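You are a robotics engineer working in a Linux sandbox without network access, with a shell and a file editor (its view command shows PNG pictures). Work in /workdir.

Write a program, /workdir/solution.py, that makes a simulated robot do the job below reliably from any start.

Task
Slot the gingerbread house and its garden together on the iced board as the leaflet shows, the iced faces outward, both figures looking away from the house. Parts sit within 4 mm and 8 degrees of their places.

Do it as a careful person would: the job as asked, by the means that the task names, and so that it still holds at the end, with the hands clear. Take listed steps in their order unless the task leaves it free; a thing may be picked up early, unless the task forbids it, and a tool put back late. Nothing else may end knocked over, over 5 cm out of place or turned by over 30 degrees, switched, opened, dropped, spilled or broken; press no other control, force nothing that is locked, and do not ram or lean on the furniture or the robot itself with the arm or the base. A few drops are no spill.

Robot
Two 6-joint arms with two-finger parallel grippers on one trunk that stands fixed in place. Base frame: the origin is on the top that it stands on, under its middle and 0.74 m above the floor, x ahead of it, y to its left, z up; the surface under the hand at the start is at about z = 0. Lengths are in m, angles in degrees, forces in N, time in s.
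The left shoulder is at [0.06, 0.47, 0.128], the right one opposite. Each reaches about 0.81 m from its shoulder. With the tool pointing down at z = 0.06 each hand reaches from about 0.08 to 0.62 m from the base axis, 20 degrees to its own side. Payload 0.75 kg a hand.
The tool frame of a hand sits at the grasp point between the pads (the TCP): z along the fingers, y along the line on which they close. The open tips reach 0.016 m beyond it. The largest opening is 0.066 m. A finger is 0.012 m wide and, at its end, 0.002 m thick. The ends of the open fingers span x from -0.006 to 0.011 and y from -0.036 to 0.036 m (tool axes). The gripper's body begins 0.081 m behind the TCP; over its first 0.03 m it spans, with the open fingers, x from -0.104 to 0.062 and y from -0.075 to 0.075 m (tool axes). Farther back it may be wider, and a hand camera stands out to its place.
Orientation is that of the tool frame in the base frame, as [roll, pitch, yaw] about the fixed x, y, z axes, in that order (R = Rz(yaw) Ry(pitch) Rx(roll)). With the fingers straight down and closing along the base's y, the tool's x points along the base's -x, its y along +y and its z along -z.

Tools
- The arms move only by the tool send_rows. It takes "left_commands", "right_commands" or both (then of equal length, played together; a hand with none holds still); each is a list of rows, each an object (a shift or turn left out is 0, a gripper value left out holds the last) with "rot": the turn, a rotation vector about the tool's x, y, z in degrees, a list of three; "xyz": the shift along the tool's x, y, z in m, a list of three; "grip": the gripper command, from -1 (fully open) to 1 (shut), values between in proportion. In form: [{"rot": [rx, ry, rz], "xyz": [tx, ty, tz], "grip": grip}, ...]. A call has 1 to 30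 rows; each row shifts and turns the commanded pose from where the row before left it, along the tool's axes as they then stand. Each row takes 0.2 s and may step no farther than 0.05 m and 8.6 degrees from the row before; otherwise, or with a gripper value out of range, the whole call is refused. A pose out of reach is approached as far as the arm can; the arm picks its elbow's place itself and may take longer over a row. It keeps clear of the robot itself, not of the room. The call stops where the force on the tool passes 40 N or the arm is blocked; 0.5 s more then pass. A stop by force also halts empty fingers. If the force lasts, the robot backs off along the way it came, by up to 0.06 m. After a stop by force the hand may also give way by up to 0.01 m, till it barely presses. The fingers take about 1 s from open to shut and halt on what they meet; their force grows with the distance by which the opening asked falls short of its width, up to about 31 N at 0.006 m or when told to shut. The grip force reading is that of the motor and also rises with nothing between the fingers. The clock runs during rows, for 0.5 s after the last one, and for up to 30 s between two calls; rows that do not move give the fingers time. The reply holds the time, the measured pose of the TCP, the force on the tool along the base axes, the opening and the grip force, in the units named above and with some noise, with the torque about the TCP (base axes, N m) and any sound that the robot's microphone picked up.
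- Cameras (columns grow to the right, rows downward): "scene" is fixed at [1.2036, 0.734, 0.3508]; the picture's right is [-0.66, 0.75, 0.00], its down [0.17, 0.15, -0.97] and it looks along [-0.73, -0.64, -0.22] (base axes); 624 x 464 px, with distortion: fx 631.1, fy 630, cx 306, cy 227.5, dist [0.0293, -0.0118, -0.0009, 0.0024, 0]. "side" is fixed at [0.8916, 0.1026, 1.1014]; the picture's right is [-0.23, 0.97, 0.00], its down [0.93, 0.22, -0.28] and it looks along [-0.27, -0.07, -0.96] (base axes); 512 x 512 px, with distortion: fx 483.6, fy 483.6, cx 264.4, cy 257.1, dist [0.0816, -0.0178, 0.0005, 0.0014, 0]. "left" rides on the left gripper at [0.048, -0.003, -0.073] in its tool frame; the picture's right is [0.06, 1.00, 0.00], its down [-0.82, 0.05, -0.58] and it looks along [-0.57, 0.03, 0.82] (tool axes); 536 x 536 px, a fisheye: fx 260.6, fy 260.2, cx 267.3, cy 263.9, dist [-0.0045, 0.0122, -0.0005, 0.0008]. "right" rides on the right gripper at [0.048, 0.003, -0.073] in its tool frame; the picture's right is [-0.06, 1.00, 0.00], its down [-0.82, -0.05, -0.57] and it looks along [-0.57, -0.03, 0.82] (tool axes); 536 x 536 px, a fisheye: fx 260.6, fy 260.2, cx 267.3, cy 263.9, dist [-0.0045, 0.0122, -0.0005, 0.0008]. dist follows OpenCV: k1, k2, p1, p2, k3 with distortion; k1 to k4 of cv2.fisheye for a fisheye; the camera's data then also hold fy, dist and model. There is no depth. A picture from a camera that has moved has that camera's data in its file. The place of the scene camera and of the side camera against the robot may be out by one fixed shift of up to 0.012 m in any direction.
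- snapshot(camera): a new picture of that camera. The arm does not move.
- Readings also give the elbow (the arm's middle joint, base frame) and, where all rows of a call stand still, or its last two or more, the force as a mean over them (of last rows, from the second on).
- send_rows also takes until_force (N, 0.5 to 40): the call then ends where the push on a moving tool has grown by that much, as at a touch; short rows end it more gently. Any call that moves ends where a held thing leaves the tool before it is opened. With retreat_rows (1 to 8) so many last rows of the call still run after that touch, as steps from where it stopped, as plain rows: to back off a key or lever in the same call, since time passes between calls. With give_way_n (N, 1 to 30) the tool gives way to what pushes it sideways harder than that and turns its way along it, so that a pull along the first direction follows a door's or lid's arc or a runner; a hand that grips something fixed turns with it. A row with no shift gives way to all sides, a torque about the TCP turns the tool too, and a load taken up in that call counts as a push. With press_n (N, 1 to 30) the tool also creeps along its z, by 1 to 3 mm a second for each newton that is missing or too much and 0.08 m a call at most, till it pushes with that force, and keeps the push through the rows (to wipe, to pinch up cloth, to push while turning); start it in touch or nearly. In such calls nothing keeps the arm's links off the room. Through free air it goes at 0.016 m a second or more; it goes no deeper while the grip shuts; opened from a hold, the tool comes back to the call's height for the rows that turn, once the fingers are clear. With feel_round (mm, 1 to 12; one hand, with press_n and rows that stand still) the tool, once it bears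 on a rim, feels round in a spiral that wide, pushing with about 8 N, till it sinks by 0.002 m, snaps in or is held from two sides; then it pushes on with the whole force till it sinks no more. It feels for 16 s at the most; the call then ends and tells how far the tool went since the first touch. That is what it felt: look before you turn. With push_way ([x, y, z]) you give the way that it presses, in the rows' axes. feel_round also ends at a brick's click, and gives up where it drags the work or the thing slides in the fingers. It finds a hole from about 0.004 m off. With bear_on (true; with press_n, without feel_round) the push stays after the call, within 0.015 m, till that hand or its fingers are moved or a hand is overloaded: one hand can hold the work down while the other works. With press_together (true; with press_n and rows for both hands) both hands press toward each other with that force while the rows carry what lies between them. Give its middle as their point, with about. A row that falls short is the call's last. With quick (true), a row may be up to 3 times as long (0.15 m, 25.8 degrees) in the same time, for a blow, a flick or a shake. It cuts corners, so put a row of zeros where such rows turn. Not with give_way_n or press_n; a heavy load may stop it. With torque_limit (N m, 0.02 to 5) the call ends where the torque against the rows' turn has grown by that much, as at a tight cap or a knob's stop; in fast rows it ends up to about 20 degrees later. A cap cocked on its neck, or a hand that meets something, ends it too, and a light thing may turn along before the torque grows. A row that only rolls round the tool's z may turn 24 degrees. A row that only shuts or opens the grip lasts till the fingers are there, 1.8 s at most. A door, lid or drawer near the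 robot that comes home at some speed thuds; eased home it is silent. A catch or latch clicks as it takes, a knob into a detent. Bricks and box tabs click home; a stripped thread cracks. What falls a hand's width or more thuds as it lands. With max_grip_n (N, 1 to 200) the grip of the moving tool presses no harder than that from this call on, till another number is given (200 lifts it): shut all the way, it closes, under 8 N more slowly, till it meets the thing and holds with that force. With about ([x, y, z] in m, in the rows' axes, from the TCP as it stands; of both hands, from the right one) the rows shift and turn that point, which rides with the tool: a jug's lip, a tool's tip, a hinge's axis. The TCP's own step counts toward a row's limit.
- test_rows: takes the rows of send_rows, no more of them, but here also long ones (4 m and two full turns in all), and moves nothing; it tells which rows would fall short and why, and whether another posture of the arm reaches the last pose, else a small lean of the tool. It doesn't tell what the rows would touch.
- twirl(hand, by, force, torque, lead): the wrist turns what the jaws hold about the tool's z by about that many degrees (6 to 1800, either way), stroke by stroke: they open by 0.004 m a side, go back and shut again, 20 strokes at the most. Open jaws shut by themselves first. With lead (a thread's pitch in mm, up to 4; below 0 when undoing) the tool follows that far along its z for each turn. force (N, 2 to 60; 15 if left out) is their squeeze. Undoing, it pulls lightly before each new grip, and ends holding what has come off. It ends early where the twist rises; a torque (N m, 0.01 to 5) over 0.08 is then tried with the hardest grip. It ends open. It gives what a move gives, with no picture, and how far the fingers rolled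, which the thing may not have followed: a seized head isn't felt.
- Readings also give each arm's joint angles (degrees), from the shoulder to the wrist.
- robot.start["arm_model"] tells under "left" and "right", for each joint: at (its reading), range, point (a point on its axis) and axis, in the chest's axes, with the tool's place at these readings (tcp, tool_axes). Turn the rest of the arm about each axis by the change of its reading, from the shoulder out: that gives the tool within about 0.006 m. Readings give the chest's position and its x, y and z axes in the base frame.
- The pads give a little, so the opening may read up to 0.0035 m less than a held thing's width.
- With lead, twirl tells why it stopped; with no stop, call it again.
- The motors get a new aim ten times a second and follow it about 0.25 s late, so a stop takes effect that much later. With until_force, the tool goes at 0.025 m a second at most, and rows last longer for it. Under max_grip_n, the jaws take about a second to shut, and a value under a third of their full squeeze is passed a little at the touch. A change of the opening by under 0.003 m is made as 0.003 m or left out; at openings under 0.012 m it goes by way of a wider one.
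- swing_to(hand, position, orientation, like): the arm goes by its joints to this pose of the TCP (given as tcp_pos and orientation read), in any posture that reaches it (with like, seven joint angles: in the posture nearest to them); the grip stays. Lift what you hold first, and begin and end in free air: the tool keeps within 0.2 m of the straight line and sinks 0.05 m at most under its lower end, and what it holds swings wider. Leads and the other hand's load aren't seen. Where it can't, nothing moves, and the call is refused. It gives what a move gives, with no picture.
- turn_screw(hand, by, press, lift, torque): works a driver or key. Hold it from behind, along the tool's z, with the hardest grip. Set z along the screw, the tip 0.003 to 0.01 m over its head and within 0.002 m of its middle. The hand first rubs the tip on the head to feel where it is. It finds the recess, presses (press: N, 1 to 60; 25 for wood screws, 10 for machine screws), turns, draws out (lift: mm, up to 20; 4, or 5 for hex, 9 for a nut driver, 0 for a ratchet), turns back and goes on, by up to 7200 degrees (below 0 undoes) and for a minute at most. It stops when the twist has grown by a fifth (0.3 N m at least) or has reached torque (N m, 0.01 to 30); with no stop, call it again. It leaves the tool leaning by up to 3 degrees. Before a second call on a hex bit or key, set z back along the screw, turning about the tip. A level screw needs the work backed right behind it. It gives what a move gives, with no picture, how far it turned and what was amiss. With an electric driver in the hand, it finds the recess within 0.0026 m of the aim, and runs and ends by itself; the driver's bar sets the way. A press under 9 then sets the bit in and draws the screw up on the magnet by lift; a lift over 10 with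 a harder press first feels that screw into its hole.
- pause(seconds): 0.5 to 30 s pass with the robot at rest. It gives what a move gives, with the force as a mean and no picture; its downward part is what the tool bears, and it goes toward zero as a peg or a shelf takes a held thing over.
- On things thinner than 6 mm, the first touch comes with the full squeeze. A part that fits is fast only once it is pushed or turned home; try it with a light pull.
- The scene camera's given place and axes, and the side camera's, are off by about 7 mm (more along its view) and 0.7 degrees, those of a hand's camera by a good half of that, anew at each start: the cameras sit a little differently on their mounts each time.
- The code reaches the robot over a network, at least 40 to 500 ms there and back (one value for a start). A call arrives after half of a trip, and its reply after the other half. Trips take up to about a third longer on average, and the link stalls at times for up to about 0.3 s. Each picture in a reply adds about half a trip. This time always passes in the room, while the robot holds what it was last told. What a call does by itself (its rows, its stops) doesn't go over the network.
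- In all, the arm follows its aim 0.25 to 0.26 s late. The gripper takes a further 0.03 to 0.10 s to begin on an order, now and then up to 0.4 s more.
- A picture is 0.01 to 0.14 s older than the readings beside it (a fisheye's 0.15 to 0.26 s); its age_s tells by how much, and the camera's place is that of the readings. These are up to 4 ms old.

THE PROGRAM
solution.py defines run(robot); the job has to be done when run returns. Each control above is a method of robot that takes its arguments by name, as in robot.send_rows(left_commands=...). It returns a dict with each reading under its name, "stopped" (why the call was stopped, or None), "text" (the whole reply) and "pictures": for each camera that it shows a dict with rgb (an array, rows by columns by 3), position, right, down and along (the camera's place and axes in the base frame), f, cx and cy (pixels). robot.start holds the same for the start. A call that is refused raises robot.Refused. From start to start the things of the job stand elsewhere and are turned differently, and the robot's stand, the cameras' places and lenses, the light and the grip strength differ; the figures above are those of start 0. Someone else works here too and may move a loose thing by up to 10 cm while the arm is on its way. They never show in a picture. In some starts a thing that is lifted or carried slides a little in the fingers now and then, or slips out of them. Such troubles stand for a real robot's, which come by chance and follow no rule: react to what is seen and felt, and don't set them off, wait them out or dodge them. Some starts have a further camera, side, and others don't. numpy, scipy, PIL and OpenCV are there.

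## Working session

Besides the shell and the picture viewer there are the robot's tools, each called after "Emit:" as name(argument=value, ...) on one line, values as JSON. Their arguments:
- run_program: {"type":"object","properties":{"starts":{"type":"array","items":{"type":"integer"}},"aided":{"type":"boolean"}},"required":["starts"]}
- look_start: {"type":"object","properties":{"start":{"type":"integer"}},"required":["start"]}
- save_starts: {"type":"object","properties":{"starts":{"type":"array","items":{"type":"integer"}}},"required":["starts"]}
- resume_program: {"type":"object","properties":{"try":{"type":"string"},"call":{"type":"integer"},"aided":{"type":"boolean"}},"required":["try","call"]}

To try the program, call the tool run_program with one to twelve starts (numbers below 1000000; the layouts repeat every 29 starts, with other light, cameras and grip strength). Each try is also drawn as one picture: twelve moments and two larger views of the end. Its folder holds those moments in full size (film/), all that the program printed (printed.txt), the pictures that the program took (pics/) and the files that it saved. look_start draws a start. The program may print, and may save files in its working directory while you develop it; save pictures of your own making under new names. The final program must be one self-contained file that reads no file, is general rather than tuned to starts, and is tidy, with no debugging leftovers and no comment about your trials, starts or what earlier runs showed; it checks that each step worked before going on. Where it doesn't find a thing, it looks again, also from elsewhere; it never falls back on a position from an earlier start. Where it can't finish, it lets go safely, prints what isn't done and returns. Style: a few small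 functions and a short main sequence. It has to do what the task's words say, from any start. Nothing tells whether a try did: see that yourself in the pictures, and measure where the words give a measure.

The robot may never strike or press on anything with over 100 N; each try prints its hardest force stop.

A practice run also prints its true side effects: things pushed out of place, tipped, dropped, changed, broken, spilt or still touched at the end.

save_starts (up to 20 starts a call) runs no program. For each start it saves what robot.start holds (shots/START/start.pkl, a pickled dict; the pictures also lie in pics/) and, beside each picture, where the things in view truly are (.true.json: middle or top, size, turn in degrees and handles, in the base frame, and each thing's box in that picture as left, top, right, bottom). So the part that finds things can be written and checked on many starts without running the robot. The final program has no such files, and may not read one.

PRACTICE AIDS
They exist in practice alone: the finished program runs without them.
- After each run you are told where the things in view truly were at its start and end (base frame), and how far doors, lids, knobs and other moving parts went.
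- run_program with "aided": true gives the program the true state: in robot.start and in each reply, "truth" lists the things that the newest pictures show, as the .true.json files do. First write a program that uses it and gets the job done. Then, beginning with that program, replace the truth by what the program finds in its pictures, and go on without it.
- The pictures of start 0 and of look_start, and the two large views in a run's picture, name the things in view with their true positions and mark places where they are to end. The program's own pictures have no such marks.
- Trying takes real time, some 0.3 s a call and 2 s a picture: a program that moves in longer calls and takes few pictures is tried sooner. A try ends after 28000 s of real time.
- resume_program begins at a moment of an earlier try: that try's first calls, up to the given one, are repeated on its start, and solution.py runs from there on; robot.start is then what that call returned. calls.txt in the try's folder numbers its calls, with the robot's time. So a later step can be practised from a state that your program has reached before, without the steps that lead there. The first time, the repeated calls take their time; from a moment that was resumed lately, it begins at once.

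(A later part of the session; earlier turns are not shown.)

```bash
cd /workdir && cat src/p4*.py
```

```text
# ---------------------------------------------------------------- seeing

# Log red over green, log green over blue and log brightness of each colour, and how far they vary.
SHADES = np.array([(0, 0, 0), (0.21, 0.48, -0.6), (0.54, 0.66, -1.35), (-0.32, 0.63, -1.45), (0.33, 0.53, -1.7),
                   (0, 0.14, -0.12), (0.07, 0.22, -0.65), (1.15, 0.35, -1.3), (0.28, 1.5, -0.95), (0.03, 0.22, -1.3)])
SPREADS = np.array([(9, 9, 9), (0.05, 0.08, 0.42), (0.1, 0.18, 0.45), (0.14, 0.14, 0.42), (0.1, 0.15, 0.38),
                    (0.05, 0.08, 0.2), (0.07, 0.13, 0.6), (0.25, 0.2, 0.45), (0.1, 0.35, 0.4), (0.08, 0.12, 0.45)])


def shades(rgb):
    logs = np.log(np.maximum(rgb, 0) + 0.03)
    return np.stack([logs[..., 0] - logs[..., 1], logs[..., 1] - logs[..., 2], logs.mean(-1)], -1)


def unlikeness(shade, colour):
    return np.linalg.norm((shade - SHADES[colour]) / SPREADS[colour], axis=-1)


class Picture:
    """A picture of a fisheye hand camera, scaled so that the table's wood has its usual colour."""

    def __init__(self, arm, data):
        self.arm, self.q, self.opening, self.bends = arm, arm.q, arm.opening, np.asarray(data["dist"])
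        self.focal, self.centre = np.array([data["f"], data["fy"]]), np.array([data["cx"], data["cy"]])
        self.rgb = np.float32(data["rgb"]) / 255
        self.lit = cv2.erode(np.uint8(cv2.blur(self.rgb.max(2), (5, 5)) > 0.02), np.ones((5, 5)), borderValue=0)
        if arm.white_balance is None:
            arm.white_balance = self.balance()
        self.rgb *= np.float32(arm.white_balance)

    def balance(self):
        x, y = np.meshgrid(np.arange(0.3, 0.62, 0.005), np.arange(0.2, 0.65, 0.005) * self.arm.side)
        rgb = self.sample(self.project(apply(inverse(self.arm.camera()), np.stack([x, y, 0 * x], -1))))
        wood = rgb[np.linalg.norm((shades(rgb) - SHADES[WOOD]) / (0.15, 0.25, 0.5), axis=-1) < 1.5]
        return np.array([0.74, 0.585, 0.335]) / np.median(wood, 0) if len(wood) > 50 else np.ones(3)

    def stretch(self, angle):
        return 1 + np.polyval(np.r_[self.bends[::-1], 0], angle ** 2)

    def project(self, points):
        radius = np.hypot(points[..., 0], points[..., 1]) + 1e-12
        angle = np.minimum(np.arctan2(radius, points[..., 2]), 1.6)
        return points[..., :2] * (angle * self.stretch(angle) / radius)[..., None] * self.focal + self.centre

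    def rays(self, pixels):
        flat = (pixels - self.centre) / self.focal
        angle = radius = np.linalg.norm(flat, axis=-1) + 1e-12
        for _ in range(4):
            angle = radius / self.stretch(angle)
        return np.concatenate([flat * (np.sin(angle) / radius)[..., None], np.cos(angle)[..., None]], -1)

    def sample(self, pixels, image=None):
        pixels = np.float32(pixels)
        return cv2.remap(self.rgb if image is None else image, pixels[..., 0], pixels[..., 1], cv2.INTER_LINEAR)

    def shows(self, pixels):
        return self.sample(pixels[None], self.lit)[0] > 0 if len(pixels) else np.zeros(0, bool)

    def slopes(self, points, normals):
        """How far edge points move along their normals in the picture for a twist in the camera's frame."""
        pixels = self.project(points)
        along = np.stack([np.sum((self.project(points + 1e-6 * axis) - pixels) * normals, 1) for axis in np.eye(3)], 1) / 1e-6
        return np.c_[along, np.cross(points, along)]

    def find_edges(self, pixels, normals, inner, outer, reach):
        """Offsets and scores of the three likeliest steps from the inner to the outer colour along each normal."""
        offsets = np.arange(-np.ceil(reach) - 2, np.ceil(reach) + 2.1, 0.5)
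        line = pixels[:, None] + offsets[:, None] * normals[:, None]
        aside = 0.7 * normals[:, None, ::-1] * (1, -1)
        profile = (self.sample(line + aside) + self.sample(line - aside)) / 2
        strength = np.linalg.norm(profile[:, 5:-1] + profile[:, 4:-2] - profile[:, 2:-4] - profile[:, 1:-5], axis=-1)
        before, peak, after = strength[:, :-2], strength[:, 1:-1], strength[:, 2:]
        found = offsets[4:-4] + 0.25 * (before - after) / np.minimum(before - 2 * peak + after, -1e-9)
        shade = shades(profile)
        inside, outside = unlikeness(shade, inner[:, None]), unlikeness(shade, outer[:, None])
        contrast = inside[:, 8:] - inside[:, :-8] + np.clip(outside[:, :-8] - outside[:, 8:], -1.5, 1.5)
        score = (np.clip(contrast / 3, 0, 1) * np.exp(-(inside[:, :-8] / 4.5) ** 2) * np.clip(peak / 0.12, 0, 1)
                 * (0.4 + 0.6 * np.exp(-(outside[:, 8:] / 4.5) ** 2)) * ((peak >= before) & (peak > after)))
        best = np.argsort(-score, 1)[:, :3]
        return np.clip(np.take_along_axis(found, best, 1), -99, 99), np.take_along_axis(score, best, 1)


class Sight:
    """Matches things to pictures and feeds what is seen to the belief."""

    def __init__(self, belief, arms, things):
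        self.belief, self.arms, self.things = belief, arms, things

    def family(self, head):
        return [head] + [thing for thing in self.things if thing.parent is head]

    def cast(self, eye, rays, poses, balls):
        """Range, colour and thing that each ray meets first; the balls of the robot count as no thing."""
        with np.errstate(divide="ignore", invalid="ignore"):
            ranges = np.where(rays[:, 2] < 0, -eye[2] / rays[:, 2], 9.)
        spots = eye + rays * ranges[:, None]
        colours = np.where((rays[:, 2] < 0) & (spots[:, 0] < 0.68) & (np.abs(spots[:, 1]) < 0.75), WOOD, ANY)
        owners = np.full(len(rays), None)
        for thing, pose in poses.items():
            middle, radius = thing.bounds()
            toward = apply(pose, middle) - eye
            k = np.flatnonzero(toward @ toward - np.maximum(rays @ toward, 0) ** 2 < radius ** 2)
            for slab, frame in thing.slabs(pose, eye) if len(k) else ():
                far, colour = slab.hit(apply(inverse(frame), eye), rays[k] @ frame[:3, :3])
                nearer = far < ranges[k]
                ranges[k[nearer]], colours[k[nearer]], owners[k[nearer]] = far[nearer], colour[nearer], thing
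        for centres, radii in balls:
            apart = np.linalg.norm(centres - eye, axis=1) > radii + 0.02
            centres, radii = centres[apart] - eye, radii[apart] + 0.5 * MM
            along = rays @ centres.T
            far = np.where((np.sum(centres ** 2, 1) - along ** 2 < radii ** 2) & (along > 0), along - radii, np.inf).min(1)
            nearer = far < ranges
            ranges[nearer], colours[nearer], owners[nearer] = far[nearer], ANY, None
        return ranges, colours, owners

    def outline(self, picture, members, moved, limit):
        """Edge points of the members, moved in the camera's frame, that should show with a contrast.

        Gives their owners, places in the camera's frame, normals in the picture and inner and outer colours.
        """
        camera = picture.arm.camera()
        eye, displacement = camera[:3, 3], camera @ moved @ inverse(camera)
        poses = {thing: displacement @ thing.pose() if thing in members else thing.pose() for thing in self.things}
        owners, points, tangents = [], [], []
        for thing in members:
            for slab, frame in thing.slabs(poses[thing], eye):
                view = apply(inverse(frame), eye) - slab.edges[:, 0]
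                first, second = (np.sum(view * slab.edges[:, k], 1) > 0 for k in (2, 3))
                edges = slab.edges[((first != second) | first & (slab.rim != slab.colour)) & (slab.colour != WOOD)]
                points.append(apply(inverse(camera) @ frame, edges[:, 0]))
                tangents.append(edges[:, 1] @ (inverse(camera) @ frame)[:3, :3].T)
                owners += [thing] * len(edges)
        owners, points, tangents = np.array(owners), np.vstack(points), np.vstack(tangents)
        pixels = picture.project(points)
        along = picture.project(points + 1e-4 * tangents) - pixels
        density = np.linalg.norm(along, axis=1) * 1e4 * np.linalg.norm(points, axis=1) / picture.focal[0]
        k = np.flatnonzero(picture.shows(pixels) & ((np.arange(len(points)) * 0.618) % 1 < density))
        k = k[np.linspace(0, len(k) - 1, min(len(k), 2 * limit)).astype(int)]
        owners, points, pixels, normals = owners[k], points[k], pixels[k], unit(along[k, ::-1] * (1, -1))
        rays = picture.rays(np.vstack([pixels - 1.3 * normals, pixels + 1.3 * normals])) @ camera[:3, :3].T
        balls = [arm.spheres(arm.state()[0], arm.opening) for arm in self.arms]
        ranges, colours, hits = (result.reshape(2, -1) for result in self.cast(eye, rays, poses, balls))
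        beyond = ranges / np.linalg.norm(points, axis=1) - 1
        own = (hits == owners) & (np.abs(beyond) < 0.07)
        flip = ~own[0] | (colours[0] == ANY) | own[1] & (colours[1] != ANY) & (colours[1] < colours[0])
        inner, outer = np.where(flip, colours[::-1], colours)
        k = own.any(0) & (own | (beyond > -0.02)).all(0) & (inner != outer) & (inner != ANY) & np.where(flip, own[1], own[0])
        return owners[k], points[k], (normals * np.where(flip, -1, 1)[:, None])[k], inner[k], outer[k]

    def relative(self, picture, thing):
        """How the thing's twist in the camera's frame depends on all estimated errors."""
        return adjoint(inverse(picture.arm.camera())) @ (thing.jacobian() - picture.arm.jacobian(of_camera=True))

    def align(self, picture, members):
        """Finds the rigid move that lays the members' edges on the picture's, from many starts within the doubt.

        Gives the move, the matches, and for every edge point its owner and whether it was matched.
        """
        jacobian = self.relative(picture, members[0])
        doubt = jacobian @ self.belief.covariance @ jacobian.T + np.diag(sigmas(0.2, 0.2, 0.2, 0.02, 0.02, 0.02) ** 2)
        stiffness, moved, reach = np.linalg.inv(doubt), np.eye(4), np.inf
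        while True:
            owners, points, normals, inner, outer = self.outline(picture, members, moved, 100 + 50 * min(len(members), 5))
            if len(points) < 12:
                return moved, None, owners, np.zeros(len(points), bool)
            slopes, pixels = picture.slopes(points, normals), picture.project(points)
            first = reach == np.inf
            reach = np.clip(3 * np.sqrt(np.sum(slopes @ doubt * slopes, 1).mean()), 3, 45) if first else max(3, reach / 4)
            offsets, scores = picture.find_edges(pixels, normals, inner, outer, reach)
            so_far, twists = to_twist(moved), np.zeros((1, 6))
            if first and reach > 3:
                twists = np.vstack([twists, RNG.multivariate_normal(np.zeros(6), 1.5 * doubt, 10 + 2 * int(reach), method="eigh")])
            for width in np.geomspace(max(reach / 3.5, 1.5), max(reach / 20, 0.7), 8):
                misses = offsets - (twists @ slopes.T)[..., None]
                weights = scores * np.exp(-0.5 * (misses / width) ** 2)
                agreement = weights.max(-1)
                misses, weights = np.sum(weights * misses, -1) / (weights.sum(-1) + 1e-9), agreement / width ** 2
                hessians = np.swapaxes(weights[..., None] * slopes, 1, 2) @ slopes + stiffness
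                pulls = (weights * misses) @ slopes - (twists + so_far) @ stiffness
                twists = twists + np.linalg.solve(hessians, pulls[..., None])[..., 0]
            best = np.argmax(agreement.sum(1) - 0.5 * np.sum((twists + so_far) @ stiffness * (twists + so_far), 1))
            before, moved = moved, from_twist(twists[best]) @ moved
            if reach <= 3:
                break
        misses = np.abs(offsets - (slopes @ twists[best])[:, None])
        pick = np.argmax(scores * np.exp(-0.5 * (misses / 1.2) ** 2), 1)[:, None]
        offsets, scores, misses = (np.take_along_axis(values, pick, 1)[:, 0] for values in (offsets, scores, misses))
        matches = apply(inverse(before), points), pixels + offsets[:, None] * normals, normals, scores
        return moved, matches, owners, (scores > 0.15) & (misses < 1.1 + 0.4 * MM * picture.focal[0] / np.linalg.norm(points, axis=1))

    def absorb(self, picture, thing, local, seen, normals, scores, start):
        """Corrects the belief by one thing's matched edge points, given in its own frame."""
        def linearise():
            points = apply(inverse(picture.arm.camera()) @ thing.pose(), local)
            misses, slopes = np.sum((seen - picture.project(points)) * normals, 1), picture.slopes(points, normals)
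            return self.relative(picture, thing), slopes.T * weights @ slopes, slopes.T * weights @ misses

        points = apply(start, local)
        noise = np.hypot(0.35, 0.25 * MM * picture.focal[0] / np.linalg.norm(points, axis=1))
        misses = np.sum((seen - picture.project(points)) * normals, 1)
        weights = scores / (noise ** 2 + 2 * misses ** 2) * min(0.5, 40 / len(local))
        self.belief.correct(linearise)

    def match(self, picture, members, needed=0.5):
        """Matches things that move as one and, if enough of their edges are there, believes it."""
        moved, matches, owners, good = self.align(picture, members)
        accepted = good.sum() >= 15 and good.mean() >= needed
        seen_from = {thing: inverse(picture.arm.camera()) @ thing.pose() for thing in members}
        for thing in members:
            k = good & (owners == thing)
            thing.edges_seen = np.sum(owners == thing)
            thing.support = k.sum() / max(thing.edges_seen, 1)
            if accepted and k.sum() >= 5 and thing.support > 0.3:
                points, seen, normals, scores = (values[k] for values in matches)
                self.absorb(picture, thing, apply(inverse(seen_from[thing]), points), seen, normals, scores, moved @ seen_from[thing])
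        return accepted

    def probes(self, members, base):
        """Points on and around the members, with the colour that should (+1) or should not (-1) be there."""
        rows, share = [], int(np.clip(150 / len(members) / len(members[0].shape), 16, 60))
        for thing in members:
            pose = base @ inverse(members[0].pose()) @ thing.pose()
            for slab, frame in thing.slabs(pose, pose[:3, 3] + EZ + 0.3 * EX):
                flat = RNG.uniform(slab.low - 8 * MM, slab.high + 8 * MM, (4000, 2))
                distance = slab.distance(np.insert(flat, 1, 0, 1))
                points = apply(frame, np.insert(flat, 1, -slab.half, 1))
                shown = (points[:, 2] > (base[2, 3] if thing.parent is members[0] else 0)) & (slab.colour != WOOD)
                inside = (distance < 0) & (slab.lookup(slab.colours, flat) == slab.colour)
                outside = (distance > 4 * MM) & (distance < 0.2 * slab.size + 8 * MM)
                for chosen, sign in ((inside, 1), (outside, -1)):
                    rows += [(*point, slab.colour, sign) for point in points[chosen & shown][:share]]
        return np.array(rows)

    def unexplained(self, picture, members):
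        """For each colour of the members, how like it the pixels are that no other thing accounts for."""
        camera, (height, width) = picture.arm.camera(), picture.lit.shape
        pixels = np.stack(np.meshgrid(np.arange(1.5, width, 4), np.arange(1.5, height, 4)), -1)
        poses = {thing: thing.pose() for thing in self.things if thing not in members}
        known = self.cast(camera[:3, 3], picture.rays(pixels.reshape(-1, 2)) @ camera[:3, :3].T, poses, [])[1]
        shade, result = shades(picture.rgb), {}
        for colour in {slab.colour for thing in members for slab in thing.shape}:
            taken = np.isin(known, (WHITE, SUGAR) if colour in (WHITE, SUGAR) else colour).reshape(pixels.shape[:2])
            taken = cv2.resize(cv2.dilate(np.uint8(taken), np.ones((3, 3))), (width, height))
            result[colour] = np.float32(np.exp(-(unlikeness(shade, colour) / 3) ** 2) * (taken == 0))
        return result

    def sweep(self, views, probes, region, step, yaws):
        """Turns and shifts within the region that lay the probes on their colours, the likeliest first."""
        border = int(np.hypot(probes[:, 0], probes[:, 1]).max() / step) + 2
        xs, ys = (low + step * np.arange(-border, int((high - low) / step) + border + 1) for low, high in region)
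        keys, layers = [(round(z / (2 * step)), int(colour)) for _, _, z, colour, _ in probes], {}
        for level, colour in set(keys):
            grid = np.stack(np.meshgrid(xs, ys, [level * 2 * step], indexing="ij"), -1)[:, :, 0]
            layer = sum(picture.sample(picture.project(apply(inverse(camera), grid)), likeness[colour])
                        for picture, camera, likeness in views)
            layers[level, colour] = cv2.blur(layer, (2, 2), anchor=(0, 0))
        scores = np.zeros((len(yaws), len(xs) - 2 * border, len(ys) - 2 * border), np.float32)
        for score, yaw in zip(scores, yaws):
            cells = np.floor(apply(turn(EZ * yaw), probes[:, :3]) / step).astype(int) + border
            for (i, j, _), key, sign in zip(cells, keys, probes[:, 4]):
                score += np.float32(sign) * layers[key][i:i + score.shape[0], j:j + score.shape[1]]
        while True:
            k, i, j = np.unravel_index(scores.argmax(), scores.shape)
            yield shift((xs[i + border], ys[j + border], 0)) @ turn(EZ * yaws[k])
            near = int(0.02 / step)
            scores[np.abs(wrap(yaws - yaws[k])) < 25 * DEG, max(i - near, 0):i + near, max(j - near, 0):j + near] = -np.inf

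    def recall(self, pictures):
        """Goes through pictures, each with its arm as it stood then."""
        for picture in pictures:
            arm = picture.arm
            now = arm.q, arm.opening
            arm.read(picture.q, picture.opening)
            yield picture
            arm.read(*now)

    def locate(self, pictures, head, postures, region, yaws, sigma, step, count=3):
        """Searches a region for a thing, in any of its postures, and believes the best candidate if it is good."""
        members, ranked = self.family(head), []
        views = [(picture, picture.arm.camera(), self.unexplained(picture, members)) for picture in self.recall(pictures)]
        for posture in postures:
            for _, move in zip(range(count), self.sweep(views, self.probes(members, posture), region, step, yaws)):
                head.put(None, move @ posture, sigma)
                good = np.concatenate([self.align(picture, members)[3] for picture in self.recall(pictures)])
                ranked.append((good.sum() - 1.2 * np.sum(~good), move @ posture))
        score, pose = max(ranked, key=lambda entry: entry[0])
        head.put(None, pose if score > 25 else NOWHERE, sigma)
        return score > 25 and any([self.match(picture, members) for picture in self.recall(pictures)])
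```

```bash
cd /workdir && cat src/p5*.py
```

```text
# ---------------------------------------------------------------- planning

def strain(q):
    """Grows as joint angles near their limits or the elbow straightens; infinite beyond the limits."""
    margins = np.minimum((q - LOW) / (np.array([5, 6, 26, 20, 15, 15]) * DEG), (HIGH - q) / (12 * DEG))
    return np.where(within_limits(q), np.sum(np.clip(1 - margins, 0, 1) ** 2, -1), np.inf)


def crowding(gaps):
    return np.where(gaps > 1.2 * MM, 1.5 * np.clip(1 - gaps / (7 * MM), 0, 1) ** 2, np.inf)


def between(a, b, step):
    return np.linspace(a, b, int(np.abs(b - a).max() / step) + 2)


OUTERMOST = [0, 1, 10, 11, 38, 39, 42, 43, 56, 57, 60, 61, 86, 91, 92, 97, 98, 99]


class Room:
    """Finds ways and viewpoints that keep an arm, with what it carries, clear of everything else."""

    def __init__(self, sight):
        self.sight, self.things = sight, sight.things

    def balls(self, arm, q, opening):
        centres, radii = arm.spheres(q, opening)
        for load in self.things:
            if load.parent is arm:
                tool, rows = chain(arm.shoulder, q)[0] @ load.local, load.spheres()
                centres = np.concatenate([centres, rows[:, :3] @ np.swapaxes(tool[..., :3, :3], -1, -2)
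                                          + tool[..., None, :3, 3]], -2)
                radii = np.r_[radii, rows[:, 3]]
        return centres, radii

    def space(self, centres, radii, ignore=(), table=True):
        """The distance of each ball from the things, true up to 6 cm, and from the table, which may be grazed."""
        radii = np.broadcast_to(radii, centres.shape[:-1])
        gaps = centres[..., 2] + 3 * MM - radii if table else np.full(radii.shape, 0.06)
        for thing in self.things:
            if thing not in ignore and not isinstance(thing.parent, ArmModel):
                pose, (middle, radius) = thing.pose(), thing.bounds()
                near = np.sum((centres - apply(pose, middle)) ** 2, -1) < (radii + radius + np.clip(gaps, 0, 0.06)) ** 2
                if near.any():
                    gaps[near] = np.minimum(gaps[near], thing.distance(pose, centres[near]) - radii[near])
        return gaps

    def apart(self, centres, radii, arm, postures):
        """The distance of sets of balls from an arm in any of its postures, less a margin."""
        theirs, sizes = self.balls(arm, postures, arm.opening)
        ours, few = (radii > 5 * MM) | (np.arange(len(radii)) % 5 == 0), (sizes > 5 * MM) | (np.arange(len(sizes)) % 5 == 0)
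        gaps = cdist(centres[:, ours].reshape(-1, 3), theirs[:, few].reshape(-1, 3)) - np.tile(sizes[few], len(postures))
        return (gaps.min(1).reshape(len(centres), -1) - radii[ours]).min(1) - 15 * MM

    def clearance(self, arm, q):
        """For each posture, the distances from the things and from the other arm."""
        centres, radii = self.balls(arm, q, arm.opening)
        return np.c_[self.space(centres, radii).min(1), self.apart(centres, radii, arm.partner, arm.partner.state()[0][None])]

    def raised(self, arm, q):
        """A posture and the same with the hand higher and nearer to the shoulder."""
        tool = chain(arm.shoulder, q)[0]
        inward = unit((arm.shoulder - tool[:3, 3]) * (1, 1, 0))
        moves = [EZ * up + inward * back for up in (0.03, 0.07, 0.13) for back in (0, 0.03, 0.08)]
        moves += [-tool[:3, 2] * back for back in (0.03, 0.06, 0.1)]
        postures = joint_angles(arm.shoulder, np.array([shift(move) @ tool for move in moves]))
        return [q, *postures[within_limits(postures)]]

    def route(self, arm, start, goal):
        """Postures from start to goal with as wide a berth as can be had; only near its ends may a way be tight."""
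        ends = np.array([start, goal])
        tight, places = self.clearance(arm, ends), chain(arm.shoulder, ends)[0][:, :3, 3]
        if tight[1, 1] < min(5 * MM, tight[0, 1]) or tight[:, 0].min() < -4 * MM:
            raise Trouble(f"the {arm.name} arm's way is barred")
        legs = {}

        def is_free(a, b, berth):
            key = a.tobytes() + b.tobytes()
            if key not in legs:
                q = between(a, b, 1.2 * DEG)
                legs[key] = self.clearance(arm, q), np.linalg.norm(chain(arm.shoulder, q)[0][:, None, :3, 3] - places, axis=-1)
            gaps, away = legs[key]
            return (gaps >= np.minimum((tight - 1.5 * MM + 12 * berth * away[..., None]).min(1), berth)).all()

        middles = [[]] + [[q] for q in self.raised(arm, (start + goal) / 2)[1::3] + [arm.rest]]
        routes = [[start, first, *middle, last, goal] for first in self.raised(arm, start)
                  for last in self.raised(arm, goal) for middle in middles]
        routes.sort(key=lambda route: np.linalg.norm(np.diff(route, axis=0) * (1, 1.3, 1, 0.4, 0.5, 0.3), axis=1).sum())
        for berth, tries in ((30 * MM, 300), (18 * MM, 600), (8 * MM, 1000)):
            for route in routes[:tries]:
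                pairs = list(zip(route, route[1:]))
                if all(is_free(a, b, berth) for a, b in [pairs[0], pairs[-1]] + pairs[1:-1]):
                    return route
        raise Trouble(f"no free way for the {arm.name} arm")

    def rough_costs(self, arm, tools, opening, ignore):
        """A quick lower bound of site_costs, from the joints and a few balls of the hand."""
        costs = 3 * strain(joint_angles(arm.shoulder, tools)).max(-1)
        k = np.isfinite(costs)
        hand = (HAND_SPHERES[:, :3] + np.outer(JAW_SIDES * opening / 2, EY))[OUTERMOST]
        centres = hand @ np.swapaxes(tools[k][:, 0, :3, :3], -1, -2) + tools[k][:, :1, :3, 3]
        costs[k] += crowding(self.space(centres, HAND_SPHERES[OUTERMOST, 3], ignore).min(1))
        return costs

    def site_costs(self, arm, tools, opening, ignore):
        """How hard it is to put the hand at all poses of a set, for sets of shape (sets, poses, 4, 4)."""
        q = joint_angles(arm.shoulder, tools)
        centres, radii = arm.spheres(np.nan_to_num(q), opening)
        gaps = self.space(centres, radii, ignore) - np.where(radii > 16 * MM, 4 * MM, 0)
        return 3 * strain(q).max(1) + crowding(gaps.min((1, 2)))

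    def viewpoint(self, arm, points, facing, poses, others, near, avoid=()):
        """The posture from which an arm's camera best sees some points, clear of the other arm's postures."""
        focus, count, other = points.mean(0), 5000, arm.partner
        azimuth, elevation = RNG.uniform(0, 2 * np.pi, count), RNG.uniform(15, 80, count) * DEG
        toward = -np.c_[np.cos(azimuth) * np.cos(elevation), np.sin(azimuth) * np.cos(elevation), np.sin(elevation)]
        distance = RNG.uniform(0.14, 0.3, count)
        across = unit(np.cross(toward, RNG.normal(size=(count, 3))))
        cameras = np.tile(np.eye(4), (count, 1, 1))
        cameras[:, :3] = np.stack([across, np.cross(toward, across), toward, focus - toward * distance[:, None]], -1)
        q = joint_angles(arm.shoulder, cameras @ at(roll=-20) @ inverse(arm.mount))
        merit = (0.25 + np.abs(toward @ facing)) / distance ** 0.7 / (1 + strain(q))
        merit /= 1 + 0.4 * np.nan_to_num(np.abs(q - near)).max(1)
        for earlier in avoid:
            merit *= np.clip(np.linalg.norm(cameras[:, :3, 3] - earlier, axis=1) / 0.12, 0.1, 1)
        order, best = np.argsort(-merit)[:np.count_nonzero(merit)], (0, None)
        for k in np.array_split(order, len(order) // 80 + 1) if len(order) else ():
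            if merit[k[0]] < best[0]:
                break
            centres, radii = self.balls(arm, q[k], arm.opening)
            free = (self.apart(centres, radii, other, others) > 15 * MM) & (self.space(centres, radii).min(1) > 22 * MM)
            for i in k[free]:
                if merit[i] > best[0]:
                    eye = cameras[i, :3, 3]
                    balls = [arm.spheres(q[i], arm.opening), other.spheres(others[0], other.opening)]
                    ranges = self.sight.cast(eye, unit(points - eye), poses, balls)[0]
                    shown = np.mean(ranges > np.linalg.norm(points - eye, axis=1) - 8 * MM)
                    best = max(best, (merit[i] * shown ** 2, q[i]), key=lambda entry: entry[0])
        if best[1] is None:
            raise Trouble(f"no viewpoint for the {arm.name} arm")
        return best[1]


# ---------------------------------------------------------------- grasps

PAD = np.array([(x, 0, 16 - depth) for depth in range(1, 30, 2) for x in range(-14, 20, 2)
                if -2 - 0.384 * depth < x < 8.5 + 0.33 * depth]) * MM


class Grasps:
    """Poses of the tool in a thing's frame that all close on one width, each with what speaks against it."""

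    def __init__(self, poses, costs, width):
        self.poses, self.costs, self.width = np.array(poses), np.array(costs), width

    def clear_of(self, part):
        """Those in which the fingers meet the part only where they are meant to."""
        hand = HAND_SPHERES[:, :3] + np.outer(JAW_SIDES * (self.width / 2 + 1.5 * MM), EY)
        centres = hand @ np.swapaxes(self.poses[:, :3, :3], 1, 2) + self.poses[:, None, :3, 3]
        k = (part.distance(np.eye(4), centres) - HAND_SPHERES[:, 3]).min(1) > 1 * MM
        return Grasps(self.poses[k], self.costs[k], self.width)


def face_grasps(slab, leverage):
    """Grips on the two faces of a slab, from above and from either side."""
    spots = np.stack(np.meshgrid(*[np.arange(c - e - 9 * MM, c + e + 9 * MM, 3 * MM) if axis != 1 else [0]
                                   for axis, (c, e) in enumerate(zip(slab.centre, slab.extent))]), -1).reshape(-1, 3)
    poses, costs = [], []
    for lean in np.arange(-75, 76, 7.5) * DEG:
        for side in (-1, 1):
            tool = aimed(np.zeros(3), np.array([np.sin(lean), 0, -np.cos(lean)]), side * EY)
            pads = spots[:, None] + apply(tool, PAD)
            inside = slab.lookup(slab.colours, pads[..., ::2]) > 0
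            area = 4 * inside.sum(1)
            middle = np.sum(pads[..., 0] * inside, 1) / np.maximum(inside.sum(1), 1)
            too_deep = slab.lookup(slab.colours, (spots + apply(tool, np.array([3, 0, -17]) * MM))[:, ::2]) > 0
            for k in np.flatnonzero((area >= 100) & (inside[:, :10].mean(1) > 0.6) & ~too_deep):
                poses.append(slab.frame @ shift(spots[k]) @ tool)
                costs.append(3 * max(0, 1 - area[k] / 380) ** 2 + leverage * abs(middle[k]) + 0.5 * lean ** 2)
    return Grasps(poses, costs, 2 * slab.half)


def pinches(frames, width, depths, cost, leans=np.arange(-82.5, 83, 7.5)):
    """Grips on two opposite points that lie along a frame's y, at any angle about that line."""
    choices = [(frame, lean, side, depth) for frame in frames for lean in leans for side in (0, 180) for depth in depths]
    poses = [frame @ at(pitch=lean) @ at(yaw=side, roll=180) @ at(x=-3, z=depth - 16) for frame, lean, side, depth in choices]
    return Grasps(poses, [cost + 0.4 * np.arccos(-pose[2, 2]) ** 2 + 0.1 * (max(depths) - depth)
                          for pose, (*_, depth) in zip(poses, choices)], width * MM)


# Height and width of a pinch on a part's rim, how deep the fingers go, and what speaks against it.
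RIMS = {"door": (26, 24, (7, 12), 1.5), "snowman": (13, 30, (6, 8), 1.5), "man": (29.5, 36, (8, 13), 1.5),
        "lower tree": (41.3, 30, (8,), 3), "upper tree": (41.3, 30, (8,), 3)}


@functools.cache
def grasps_of(part):
    kind = part.kind
    if kind == "chimney":
        return [face_grasps(Slab([box(-half, half, 12, 34)], BISCUIT, width, frame=at(yaw=yaw)), 40)
                for half, width, yaw in ((15, 24, 0), (12, 30, 90))]
    if kind == "lollipop":
        return [pinches([at(roll=roll) for roll in (0, 20, 35, 47, 57)], 20, (3, 6, 11), 0, range(-140, 141, 10)).clear_of(part),
                pinches([at(z=-down, pitch=-90) for down in (24, 32)], 4, (3,), 1.2, range(-60, 31, 10)).clear_of(part)]
    faces = [face_grasps(part.shape[0], 12 if kind == "roof" else 35)]
    return faces + [pinches([at(z=RIMS[kind][0], yaw=90)], *RIMS[kind][1:]).clear_of(part)] if kind in RIMS else faces


class Joint:
    """How a kind of part goes home.

    It comes along the last of its axes, or from above if it has none, and edges meet at the levels (mm over
    its place). Its foot lies below its origin and is tipped to find the opening. Turns about its z axis that
    change nothing are listed.
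    """

    def __init__(self, levels, tip=0., foot=(0, 0), axes=np.eye(3), turns=(0,)):
        self.levels, self.tip, self.own_axes, self.turns = np.array(levels) * MM, tip, axes, turns
        self.foot, self.half, self.top = -EZ * foot[0] * MM, foot[1] * MM, self.levels.max(initial=0)

    def axes(self, place):
        return place[:3, :3] if self.own_axes is None else self.own_axes

    def pose(self, place, height, tip=0., aside=(0, 0)):
        """The part's pose at a height over its place, tipped about its foot's lower edge and moved aside (mm)."""
        edge = self.foot - EY * np.sign(tip) * self.half
        return place @ shift(np.r_[np.multiply(aside, MM), height] @ self.axes(place)) @ turn(EX * tip * DEG, edge)

    def offset(self, place, pose, tip):
        """The height of a pose over the place, and how far it lies aside (mm)."""
        edge = self.foot - EY * np.sign(tip) * self.half
        move = self.axes(place) @ (apply(inverse(place) @ pose, edge) - edge)
        return move[2], move[:2] / MM


TAB = dict(levels=[10], tip=11, foot=(10, 3))
JOINTS = {"wall": Joint(**TAB), "snowman": Joint(**TAB), "man": Joint(**TAB), "lower tree": Joint(**TAB),
          "door": Joint(**TAB, turns=(0, 180)), "fence": Joint(**TAB, turns=(0, 180)),
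          "door gable": Joint([56, 28]), "window gable": Joint([56, 28]), "upper tree": Joint([54, 27], turns=(0, 180)),
          "roof": Joint([11], axes=np.array([EX, EZ, -EY])), "chimney": Joint([7], turns=(0, 180)),
          "lollipop": Joint([12], tip=11, foot=(50, 2), turns=range(0, 360, 20))}
LAYING = Joint([], axes=None, turns=range(0, 360, 20))
BACK, HOVER = shift(-EZ * 0.035), 6 * MM


class Plan:
    """A way to take a part and set it down on a base.

    It holds the grasp and its width, the part's turn at the start, its pose on the base and how it is tipped.
    """

    def __init__(self, cost, arm=None, part=None, joint=None, base=None, grasp=None, width=0., roll=None, local=None, tip=0.):
        self.cost, self.arm, self.part, self.joint, self.base = cost, arm, part, joint, base
        self.grasp, self.width, self.roll, self.local, self.tip = grasp, width, roll, local, tip

    def place(self):
        return self.base.pose() @ self.local if self.base else self.local

    def hand(self, *state):
        """The tool's pose that holds the part in a state of its joint."""
        return self.joint.pose(self.place(), *state) @ inverse(self.part.local)

    def offset(self, tip=0.):
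        return self.joint.offset(self.place(), self.part.pose(), tip)


def plan_move(room, arm, part, joint, base, places):
    """The cheapest plan that takes a part to one of the places on the base."""
    pose, best, held = part.pose(), Plan(np.inf), part.parent is arm
    rolls = [at(yaw=roll) for roll in (range(0, 360, 10) if part.kind == "lollipop" and not held else (0,))]
    ends = [(place @ at(yaw=yaw), tip) for place in places for yaw in joint.turns for tip in {joint.tip, -joint.tip}]
    for grasps in [Grasps([inverse(part.local)], [0], arm.opening)] if held else grasps_of(part):
        g, opening = grasps.poses, grasps.width + 7 * MM
        taking = np.array([[tool, tool @ BACK, shift(EZ * 0.02) @ tool] for tool in (pose @ roll @ g for roll in rolls)]).swapaxes(1, 2)
        costs = np.zeros((1, 1, 1)) if held else room.rough_costs(arm, taking, opening, (part,))[:, None] + grasps.costs
        useful = np.isfinite(costs).any((0, 1))
        if not useful.any():
            continue
        g, taking, extra = g[useful], taking[:, useful], grasps.costs[useful]
        setting = np.array([[place @ g, place @ g @ BACK, joint.pose(place, joint.top / 2, tip) @ g,
                             joint.pose(place, joint.top + HOVER, tip) @ g]
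                            for place, tip in ((base.pose() @ local if base else local, tip) for local, tip in ends)]).swapaxes(1, 2)
        costs = costs[..., useful] + room.rough_costs(arm, setting, opening, (part,))
        costs += RNG.uniform(0, 0.15, costs.shape)
        order = np.argsort(costs, None)[:min(3000, np.isfinite(costs).sum())]
        for batch in range(0, len(order), 100):
            i, j, k = np.unravel_index(order[batch:batch + 100], costs.shape)
            if costs[i[0], j[0], k[0]] > best.cost - 0.1:
                break
            exact = room.site_costs(arm, setting[j, k], opening, (part,)) + extra[k]
            if not held:
                exact += room.site_costs(arm, taking[i, k], opening, (part,))
            n = exact.argmin()
            if exact[n] < best.cost:
                best = Plan(exact[n], arm, part, joint, base, g[k[n]], grasps.width, rolls[i[n]], *ends[j[n]])
    return best


# ---------------------------------------------------------------- shifting the board (states are x, y and yaw * SWING)

SWING = 0.14

# One finger goes into an empty slot and the other outside the board's edge.
BRIDGES = [(at(x, slot), pinches([at(x, middle, -4)], width, (2,), cost), lean * DEG)
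           for half, slot, middle, width, lean, cost in ((95, -90, -101.7, 16.6, 46, 0), (108, 60, 86.7, 46.6, 23, 0.3))
           for x in (-half, half)]


def board_pose(state):
    return shift((state[0], state[1], 18 * MM)) @ turn(EZ * state[2] / SWING)


def board_state(pose):
    return np.array([pose[0, 3], pose[1, 3], heading(pose) * SWING])


def board_room(room, yaws):
    """Spots on the table, and how far the board stays from other things there as it turns through the yaws."""
    points = np.vstack([apply(thing.pose() @ slab.frame, slab.edges[::5, 0]) for thing in room.things
                        for slab in thing.shape if thing.parent is None and thing.kind != "board"])
    points = points[(np.abs(points[:, 2] - 0.01) < 0.015) & (np.abs(points[:, 1]) < 0.36)]
    spots = np.stack(np.meshgrid(np.arange(0.4, 0.56, 0.005), np.arange(-0.14, 0.14, 0.005)), -1).reshape(-1, 2)
    gaps = np.full(len(spots), np.inf)
    for yaw in yaws:
        beyond = np.abs((points[:, :2] - spots[:, None]) @ turn(EZ * yaw)[:2, :2]) - (0.128, 0.098)
        gaps = np.minimum(gaps, (np.linalg.norm(np.maximum(beyond, 0), axis=-1) + np.minimum(beyond.max(-1), 0)).min(1) - 12 * MM)
    return spots, gaps


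def free_state(room, x, y, yaw):
    """The state of the board with this yaw that lies nearest to a wished spot and leaves some room."""
    spots, gaps = board_room(room, [yaw * DEG])
    return np.r_[spots[np.argmax(np.minimum(gaps, 12 * MM) - 0.1 * np.linalg.norm(spots - (x * MM, y * MM), axis=1))], yaw * DEG * SWING]


def board_path(room, start, goal):
    """States that take the board to a goal by way of the spot where it has most room to turn."""
    goal = np.r_[goal[:2], start[2] + wrap((goal[2] - start[2]) / SWING) * SWING]
    spots, gaps = board_room(room, between(start[2], goal[2], 0.02) / SWING)
    detours = np.linalg.norm(spots - start[:2], axis=1) + np.linalg.norm(spots - goal[:2], axis=1)
    pivot = spots[np.argmax(np.minimum(gaps, 20 * MM) - 0.08 * detours)]
    corners = [start, np.r_[pivot, start[2]], np.r_[pivot, goal[2]], goal]
    return np.vstack([start] + [between(a, b, 0.015)[1:] for a, b in zip(corners, corners[1:]) if np.abs(b - a).max() > 4 * MM])


def plan_stroke(room, arms, board, path):
    """The arm, grasp and width that take the board farthest along a path, and the number of states they reach."""
    family, poses, best = room.sight.family(board), np.array([board_pose(state) for state in path]), (0, None)
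    for slot, grasps, lean in BRIDGES:
        if all(gap(part.local, slot)[0] > 0.02 for part in family[1:]):
            for arm in arms:
                for g, cost in zip(grasps.poses, grasps.costs):
                    tools = np.stack([poses @ g, poses @ g @ BACK], 1)
                    if -g[2, 2] < np.cos(lean) or not within_limits(joint_angles(arm.shoulder, tools[0])).all():
                        continue
                    costs = np.maximum.accumulate(np.r_[room.site_costs(arm, tools[:1], grasps.width + 4 * MM, (board,)),
                                                        room.site_costs(arm, tools[1:], grasps.width + 4 * MM, family)])
                    merits = np.arange(len(path)) + 3 * (np.arange(len(path)) == len(path) - 1) - 2 * (costs + cost) + 6
                    reached = merits[1:].argmax() + 1
                    best = max(best, (merits[reached], (arm, g, grasps.width, reached + 1)), key=lambda entry: entry[0])
    if best[1] is None:
        raise Trouble("no grip on the board")
    return best[1]
```

```bash
cd /workdir && cat src/p6*.py src/p7*.py
```

```text
# ---------------------------------------------------------------- moving

class Arm(ArmModel):
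    """Drives an arm whose soft joints stick until the command leads them by some play; poses are true ones."""

    STIFFNESS = np.array([43, 265, 227, 10.4, 37, 10.4])

    def __init__(self, robot, belief, name):
        super().__init__(belief, name)
        self.robot, self.command = robot, None
        self.take_readings(robot.start)

    def take_readings(self, reply):
        tool = shift(reply[self.name + "_tcp_pos"])
        tool[:3, :3] = Rotation.from_euler("xyz", reply[self.name + "_orientation"], degrees=True).as_matrix()
        q = joint_angles(self.shoulder, tool)
        if np.isnan(q).any():
            q = np.delete(reply[self.name + "_joint angles"], 2) * DEG * np.where((1, 0, 0, 1, 0, 1), -self.side, 1)
        self.read(q, reply[self.name + "_width"])

    def hear(self, reply):
        self.take_readings(reply)
        self.partner.take_readings(reply)
        if reply["stopped"]:
            self.command = self.q
            raise Trouble(f"the {self.name} arm stopped: {reply['stopped']}")

    def posture(self, pose):
        q = joint_angles(self.shoulder, pose @ inverse(from_twist(self.slack)))
        if not ((q > LOW - 7 * DEG) & (q < HIGH + 7 * DEG)).all():
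            raise Trouble(f"a pose is out of the {self.name} arm's reach")
        return q

    def reading(self, posture):
        return posture - self.bend(posture - self.bend(posture))

    def aim(self, q, lean):
        """The command under which the joints read q while they slide in the direction of the lean."""
        load = -gravity_torques(*chain(self.shoulder, q))
        play = np.array([0.12, 0.1, 0.1, 0.05, 0.18, 0.15]) + np.array([0, 0.13, 0.06, 0, 0, 0]) * np.abs(load)
        return q + (play * lean + np.array([0, 0.165, 0.085, 0, 0, 0]) * load) * DEG

    def anchor(self):
        """Sets the command outright, in free air, to the one under which the arm stays where it is."""
        command = self.aim(self.q, 0)
        tool = chain(self.shoulder, command)[0]
        try:
            self.hear(self.robot.swing_to(
                hand=self.name, position=tool[:3, 3].tolist(),
                orientation=Rotation.from_matrix(tool[:3, :3]).as_euler("xyz", degrees=True).tolist()))
        except self.robot.Refused:
            pass
        self.command = command

    def send(self, commands, grip=None):
        poses = chain(self.shoulder, np.vstack([self.command, *commands]))[0]
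        twists = [to_twist(inverse(a) @ b) for a, b in zip(poses, poses[1:])]
        rows = [{"xyz": twist[:3].tolist(), "rot": (twist[3:] / DEG).tolist()} for twist in twists]
        if grip is not None:
            rows[0]["grip"] = float(grip)
        for first in range(0, len(rows), 30):
            self.hear(self.robot.send_rows(**{self.name + "_commands": rows[first:first + 30]}))
        self.command = commands[-1]

    def rows_to(self, start, end, pace):
        poses = chain(self.shoulder, np.linspace(start, end, 9))[0]
        distance, angle = 8 * np.max([gap(a, b) for a, b in zip(poses, poses[1:])], 0)
        return list(np.linspace(start, end, int(max(distance / pace, angle / min(8 * DEG, 5 * pace))) + 2)[1:])

    def drive(self, goals, pace, rests=0):
        """Takes the joints through readings; before a joint turns round, its play is taken up."""
        commands, q = [self.command], self.q
        for goal in goals:
            lean = np.clip((goal - q) / (0.08 * DEG), -1, 1)
            if np.abs(self.aim(q, lean) - commands[-1]).max() > 0.3 * DEG:
                commands += self.rows_to(commands[-1], self.aim(q, lean), 0.04)
            commands += self.rows_to(commands[-1], self.aim(goal, lean), pace)
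            q = goal
        self.send(commands[1:] + commands[-1:] * rests)

    def travel(self, route):
        self.drive([self.reading(q) for before, q in zip(route, route[1:]) if np.any(q != before)] or [self.q], 0.03, 3)
        self.anchor()

    def glide(self, *poses, pace=6 * MM):
        """Moves the hand along straight lines through poses."""
        poses = [self.pose(), *poses]
        self.drive([self.reading(self.posture(blend(a, b, share))) for a, b in zip(poses, poses[1:])
                    for share in np.linspace(0, 1, int(np.dot(gap(a, b), (60, 10))) + 2)[1:]], pace)

    def levers(self, spot):
        """How a spot of the tool moves and turns with each joint."""
        _, _, axes, points = self.state()
        return np.vstack([np.cross(axes, apply(self.pose(), spot) - points).T, axes.T])

    def error(self, target, spot):
        return np.r_[apply(target, spot) - apply(self.pose(), spot), to_twist(target @ inverse(self.pose()))[3:]]

    def step(self, target, spot, force=np.zeros(3), rests=2):
        """A short move that brings a spot of the tool to where it is at a target pose, and pushes there."""
        weights = 1 / sigmas(0.3, 0.3, 0.8, 0.5, 0.5, 0.3)
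        levers = self.levers(spot)
        scaled = levers * weights[:, None]
        change = np.linalg.solve(scaled.T @ scaled + np.eye(6) * 1000, scaled.T @ (self.error(target, spot) * weights))
        self.drive([self.q + change + force @ levers[:3] / self.STIFFNESS], 3 * MM, rests)

    def settle(self, target, spot=np.zeros(3), tolerance=0.8 * MM):
        """Works the hand toward a pose until the spot is within the tolerance, or as near as it gets."""
        for _ in range(4):
            if np.linalg.norm(self.error(target, spot) * (1, 1, 0.3, 0.02, 0.02, 0.04)) < tolerance:
                break
            self.step(target, spot)

    def relax(self):
        self.drive([self.q], 5 * MM)

    def set_opening(self, width):
        if abs(width - self.opening) > 3 * MM:
            self.send([self.command], np.clip(1 - width / 0.033, -1, 1))

    def snapshot(self):
        self.hear(self.robot.pause(seconds=0.5))
        return Picture(self, self.robot.snapshot(camera=self.name)["pictures"][self.name])


# ---------------------------------------------------------------- looking about

FOUND, SEATED = sigmas(8, 8, 0.4, 0.05, 0.05, 3), sigmas(0.4, 0.4, 0.15, 0.4, 0.15, 0.8)
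FLAT_DOUBT, FREE_DOUBT = sigmas(1, 1, 0, 0, 0, 0.4), sigmas(1, 1, 1, 1.5, 1.5, 1.5)
ALL_ROUND = np.arange(0, 360, 6) * DEG
LOLLIPOP_POSTURES = [at(z=10, pitch=81), at(z=10, pitch=108), at(z=10, pitch=128), at(z=29, pitch=81), at(z=58)]

# Poses of the left hand from which it surveys its half of the table; the right hand mirrors them.
SURVEY = [(420, 330, 270, 0, 0, 0), (450, 250, 270, -80, 0, 0), (450, 130, 240, -70, 20, -70), (500, 200, 250, -135, 10, -80),
          (550, 330, 220, -160, 10, 0), (420, 480, 220, -50, 25, -60), (450, 280, 220, 40, 20, 30)]


def survey_pose(side, x, y, z, looking, tilt, toward):
    axis = apply(at(yaw=side * toward, pitch=-tilt), -EZ)
    return aimed(np.array([x, side * y, z]) * MM, axis, np.cross(at(yaw=side * looking)[:3, 0], axis))


class Bench:
    """The robot and what it knows of the table, with the means to look and to get about."""

    def __init__(self, robot):
        self.belief, self.things = Belief(), []
        self.left, self.right = self.arms = [Arm(robot, self.belief, name) for name in ("left", "right")]
        self.left.partner, self.right.partner = self.right, self.left
        self.sight = Sight(self.belief, self.arms, self.things)
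        self.room = Room(self.sight)
        self.board, self.leaflet = self.add("board"), self.add("leaflet")
        self.racks = {arm: self.add("rack") for arm in self.arms}
        for arm, rack in self.racks.items():
            self.things += [Thing(self.belief, kind, rack, local, SEATED * (3 if kind == "chimney" else 1))
                            for kind, local in RACKS[arm.name]]
        self.lollipops = [self.add("lollipop") for _ in range(2)]

    def add(self, kind):
        self.things.append((Lollipop if kind == "lollipop" else Thing)(self.belief, kind, None, NOWHERE, FOUND))
        return self.things[-1]

    def go(self, arm, posture):
        try:
            route = self.room.route(arm, arm.state()[0], posture)
        except Trouble:
            arm.partner.travel(self.room.route(arm.partner, arm.partner.state()[0], arm.partner.rest))
            route = self.room.route(arm, arm.state()[0], posture)
        arm.travel(route)

    def head(self, thing):
        return thing.parent if isinstance(thing.parent, Thing) else thing

    def look(self, arm):
        """Takes a picture and matches all that should be in it; gives the picture and the things that were seen."""
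        picture, seen = arm.snapshot(), set()
        heads = [thing for thing in self.things if self.head(thing) is thing and thing.local is not NOWHERE]
        for head in sorted(heads, key=lambda thing: thing.parent is not None):
            members = self.sight.family(head)
            if head.parent is None:
                self.belief.loosen(head.block, FLAT_DOUBT * 0.1 if head.kind != "lollipop" else FREE_DOUBT * 0.3)
            if self.sight.match(picture, members) or self.retry(picture, members):
                seen |= {thing for thing in members if thing is head or thing.support > 0.4 and thing.edges_seen > 10}
        return picture, seen

    def retry(self, picture, members):
        """Matches again with more doubt, where much of a thing should have been in view."""
        head, before = members[0], self.belief.covariance.copy()
        if sum(thing.edges_seen for thing in members) < 40 or head is self.leaflet:
            return False
        self.belief.loosen(head.block, FLAT_DOUBT * 7 if head.kind in ("board", "rack") else FREE_DOUBT * 4)
        if self.sight.match(picture, members, 0.65):
            return True
        self.belief.covariance = before
        return False

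    def locate(self, pictures, thing):
        if thing is self.board:
            search = [at(z=18)], ((0.33, 0.68), (-0.25, 0.25)), ALL_ROUND, FOUND, 4 * MM
        elif thing is self.leaflet:
            search = [at()], ((0.15, 0.45), (-0.25, 0.25)), ALL_ROUND[10:21], sigmas(8, 8, 1, 0.5, 0.1, 3), 8 * MM, 5
        elif thing.kind == "rack":
            side = 1 if thing is self.racks[self.left] else -1
            search = [at(z=20)], ((0.33, 0.68), sorted((side * 0.12, side * 0.58))), ALL_ROUND[8:23], FOUND, 4 * MM
        else:
            search = LOLLIPOP_POSTURES, ((0.2, 0.76), (-0.1, 0.7)), ALL_ROUND, sigmas(2, 2, 2, 5, 7, 0.1), 2.5 * MM
        return self.sight.locate(pictures, thing, *search)

    def survey(self):
        """Finds all things; the varied views also calibrate the arms."""
        pictures = []
        for arm in self.arms:
            above = shift(np.maximum((0.33, 0, 0.27) - arm.pose()[:3, 3], 0) * (1, 0, 1)) @ arm.pose()
            arm.anchor()
            arm.glide(above, pace=0.03)
            arm.travel([arm.q, arm.rest])
        for arm in self.arms:
            for number, view in enumerate(SURVEY):
                arm.travel([arm.q, arm.posture(survey_pose(arm.side, *view))])
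                pictures.append(self.look(arm)[0])
                for thing in (self.racks[arm], self.board)[:1 + (number > 0)]:
                    if thing.local is NOWHERE:
                        self.locate(pictures[-1:], thing)
            arm.travel([arm.q, arm.rest])
        self.locate(pictures, self.leaflet)
        for lollipop in self.lollipops:
            self.locate(pictures[:len(SURVEY)], lollipop)

    def watch(self, arm, thing, pose=None, others=None, near=None, avoid=()):
        """Brings an arm's camera to where it sees a thing well, as it stands or as it will stand at a pose."""
        poses = {each: each.pose() for each in self.things}
        poses[thing] = thing.pose() if pose is None else pose
        rows = thing.spheres() if thing.kind not in ("board", "rack") else np.c_[RNG.uniform(-0.1, 0.1, (60, 2)), np.zeros(60)]
        points = apply(poses[thing], rows[::len(rows) // 60 + 1, :3])
        others = arm.partner.state()[0][None] if others is None else np.array(others)
        facing = poses[thing][:3, 2 if thing.kind in ("board", "rack") else 1] * (0.3 if thing.kind == "lollipop" else 1)
        self.go(arm, self.room.viewpoint(arm, points, facing, poses, others, arm.q if near is None else near, avoid=avoid))

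    def find(self, thing):
        """Searches for a thing that is not where it was, from one view after the other."""
        arms, pictures = sorted(self.arms, key=lambda arm: -arm.side * thing.pose()[1, 3]), []
        thing.put(None, NOWHERE, FOUND)
        for arm in arms:
            for view in SURVEY:
                self.go(arm, arm.posture(survey_pose(arm.side, *view)))
                pictures.append(self.look(arm)[0])
                if len(pictures) > 1 and self.locate(pictures[-2:], thing):
                    return
            self.go(arm, arm.rest)
        raise Trouble(f"the {thing.kind} is nowhere to be seen")
```

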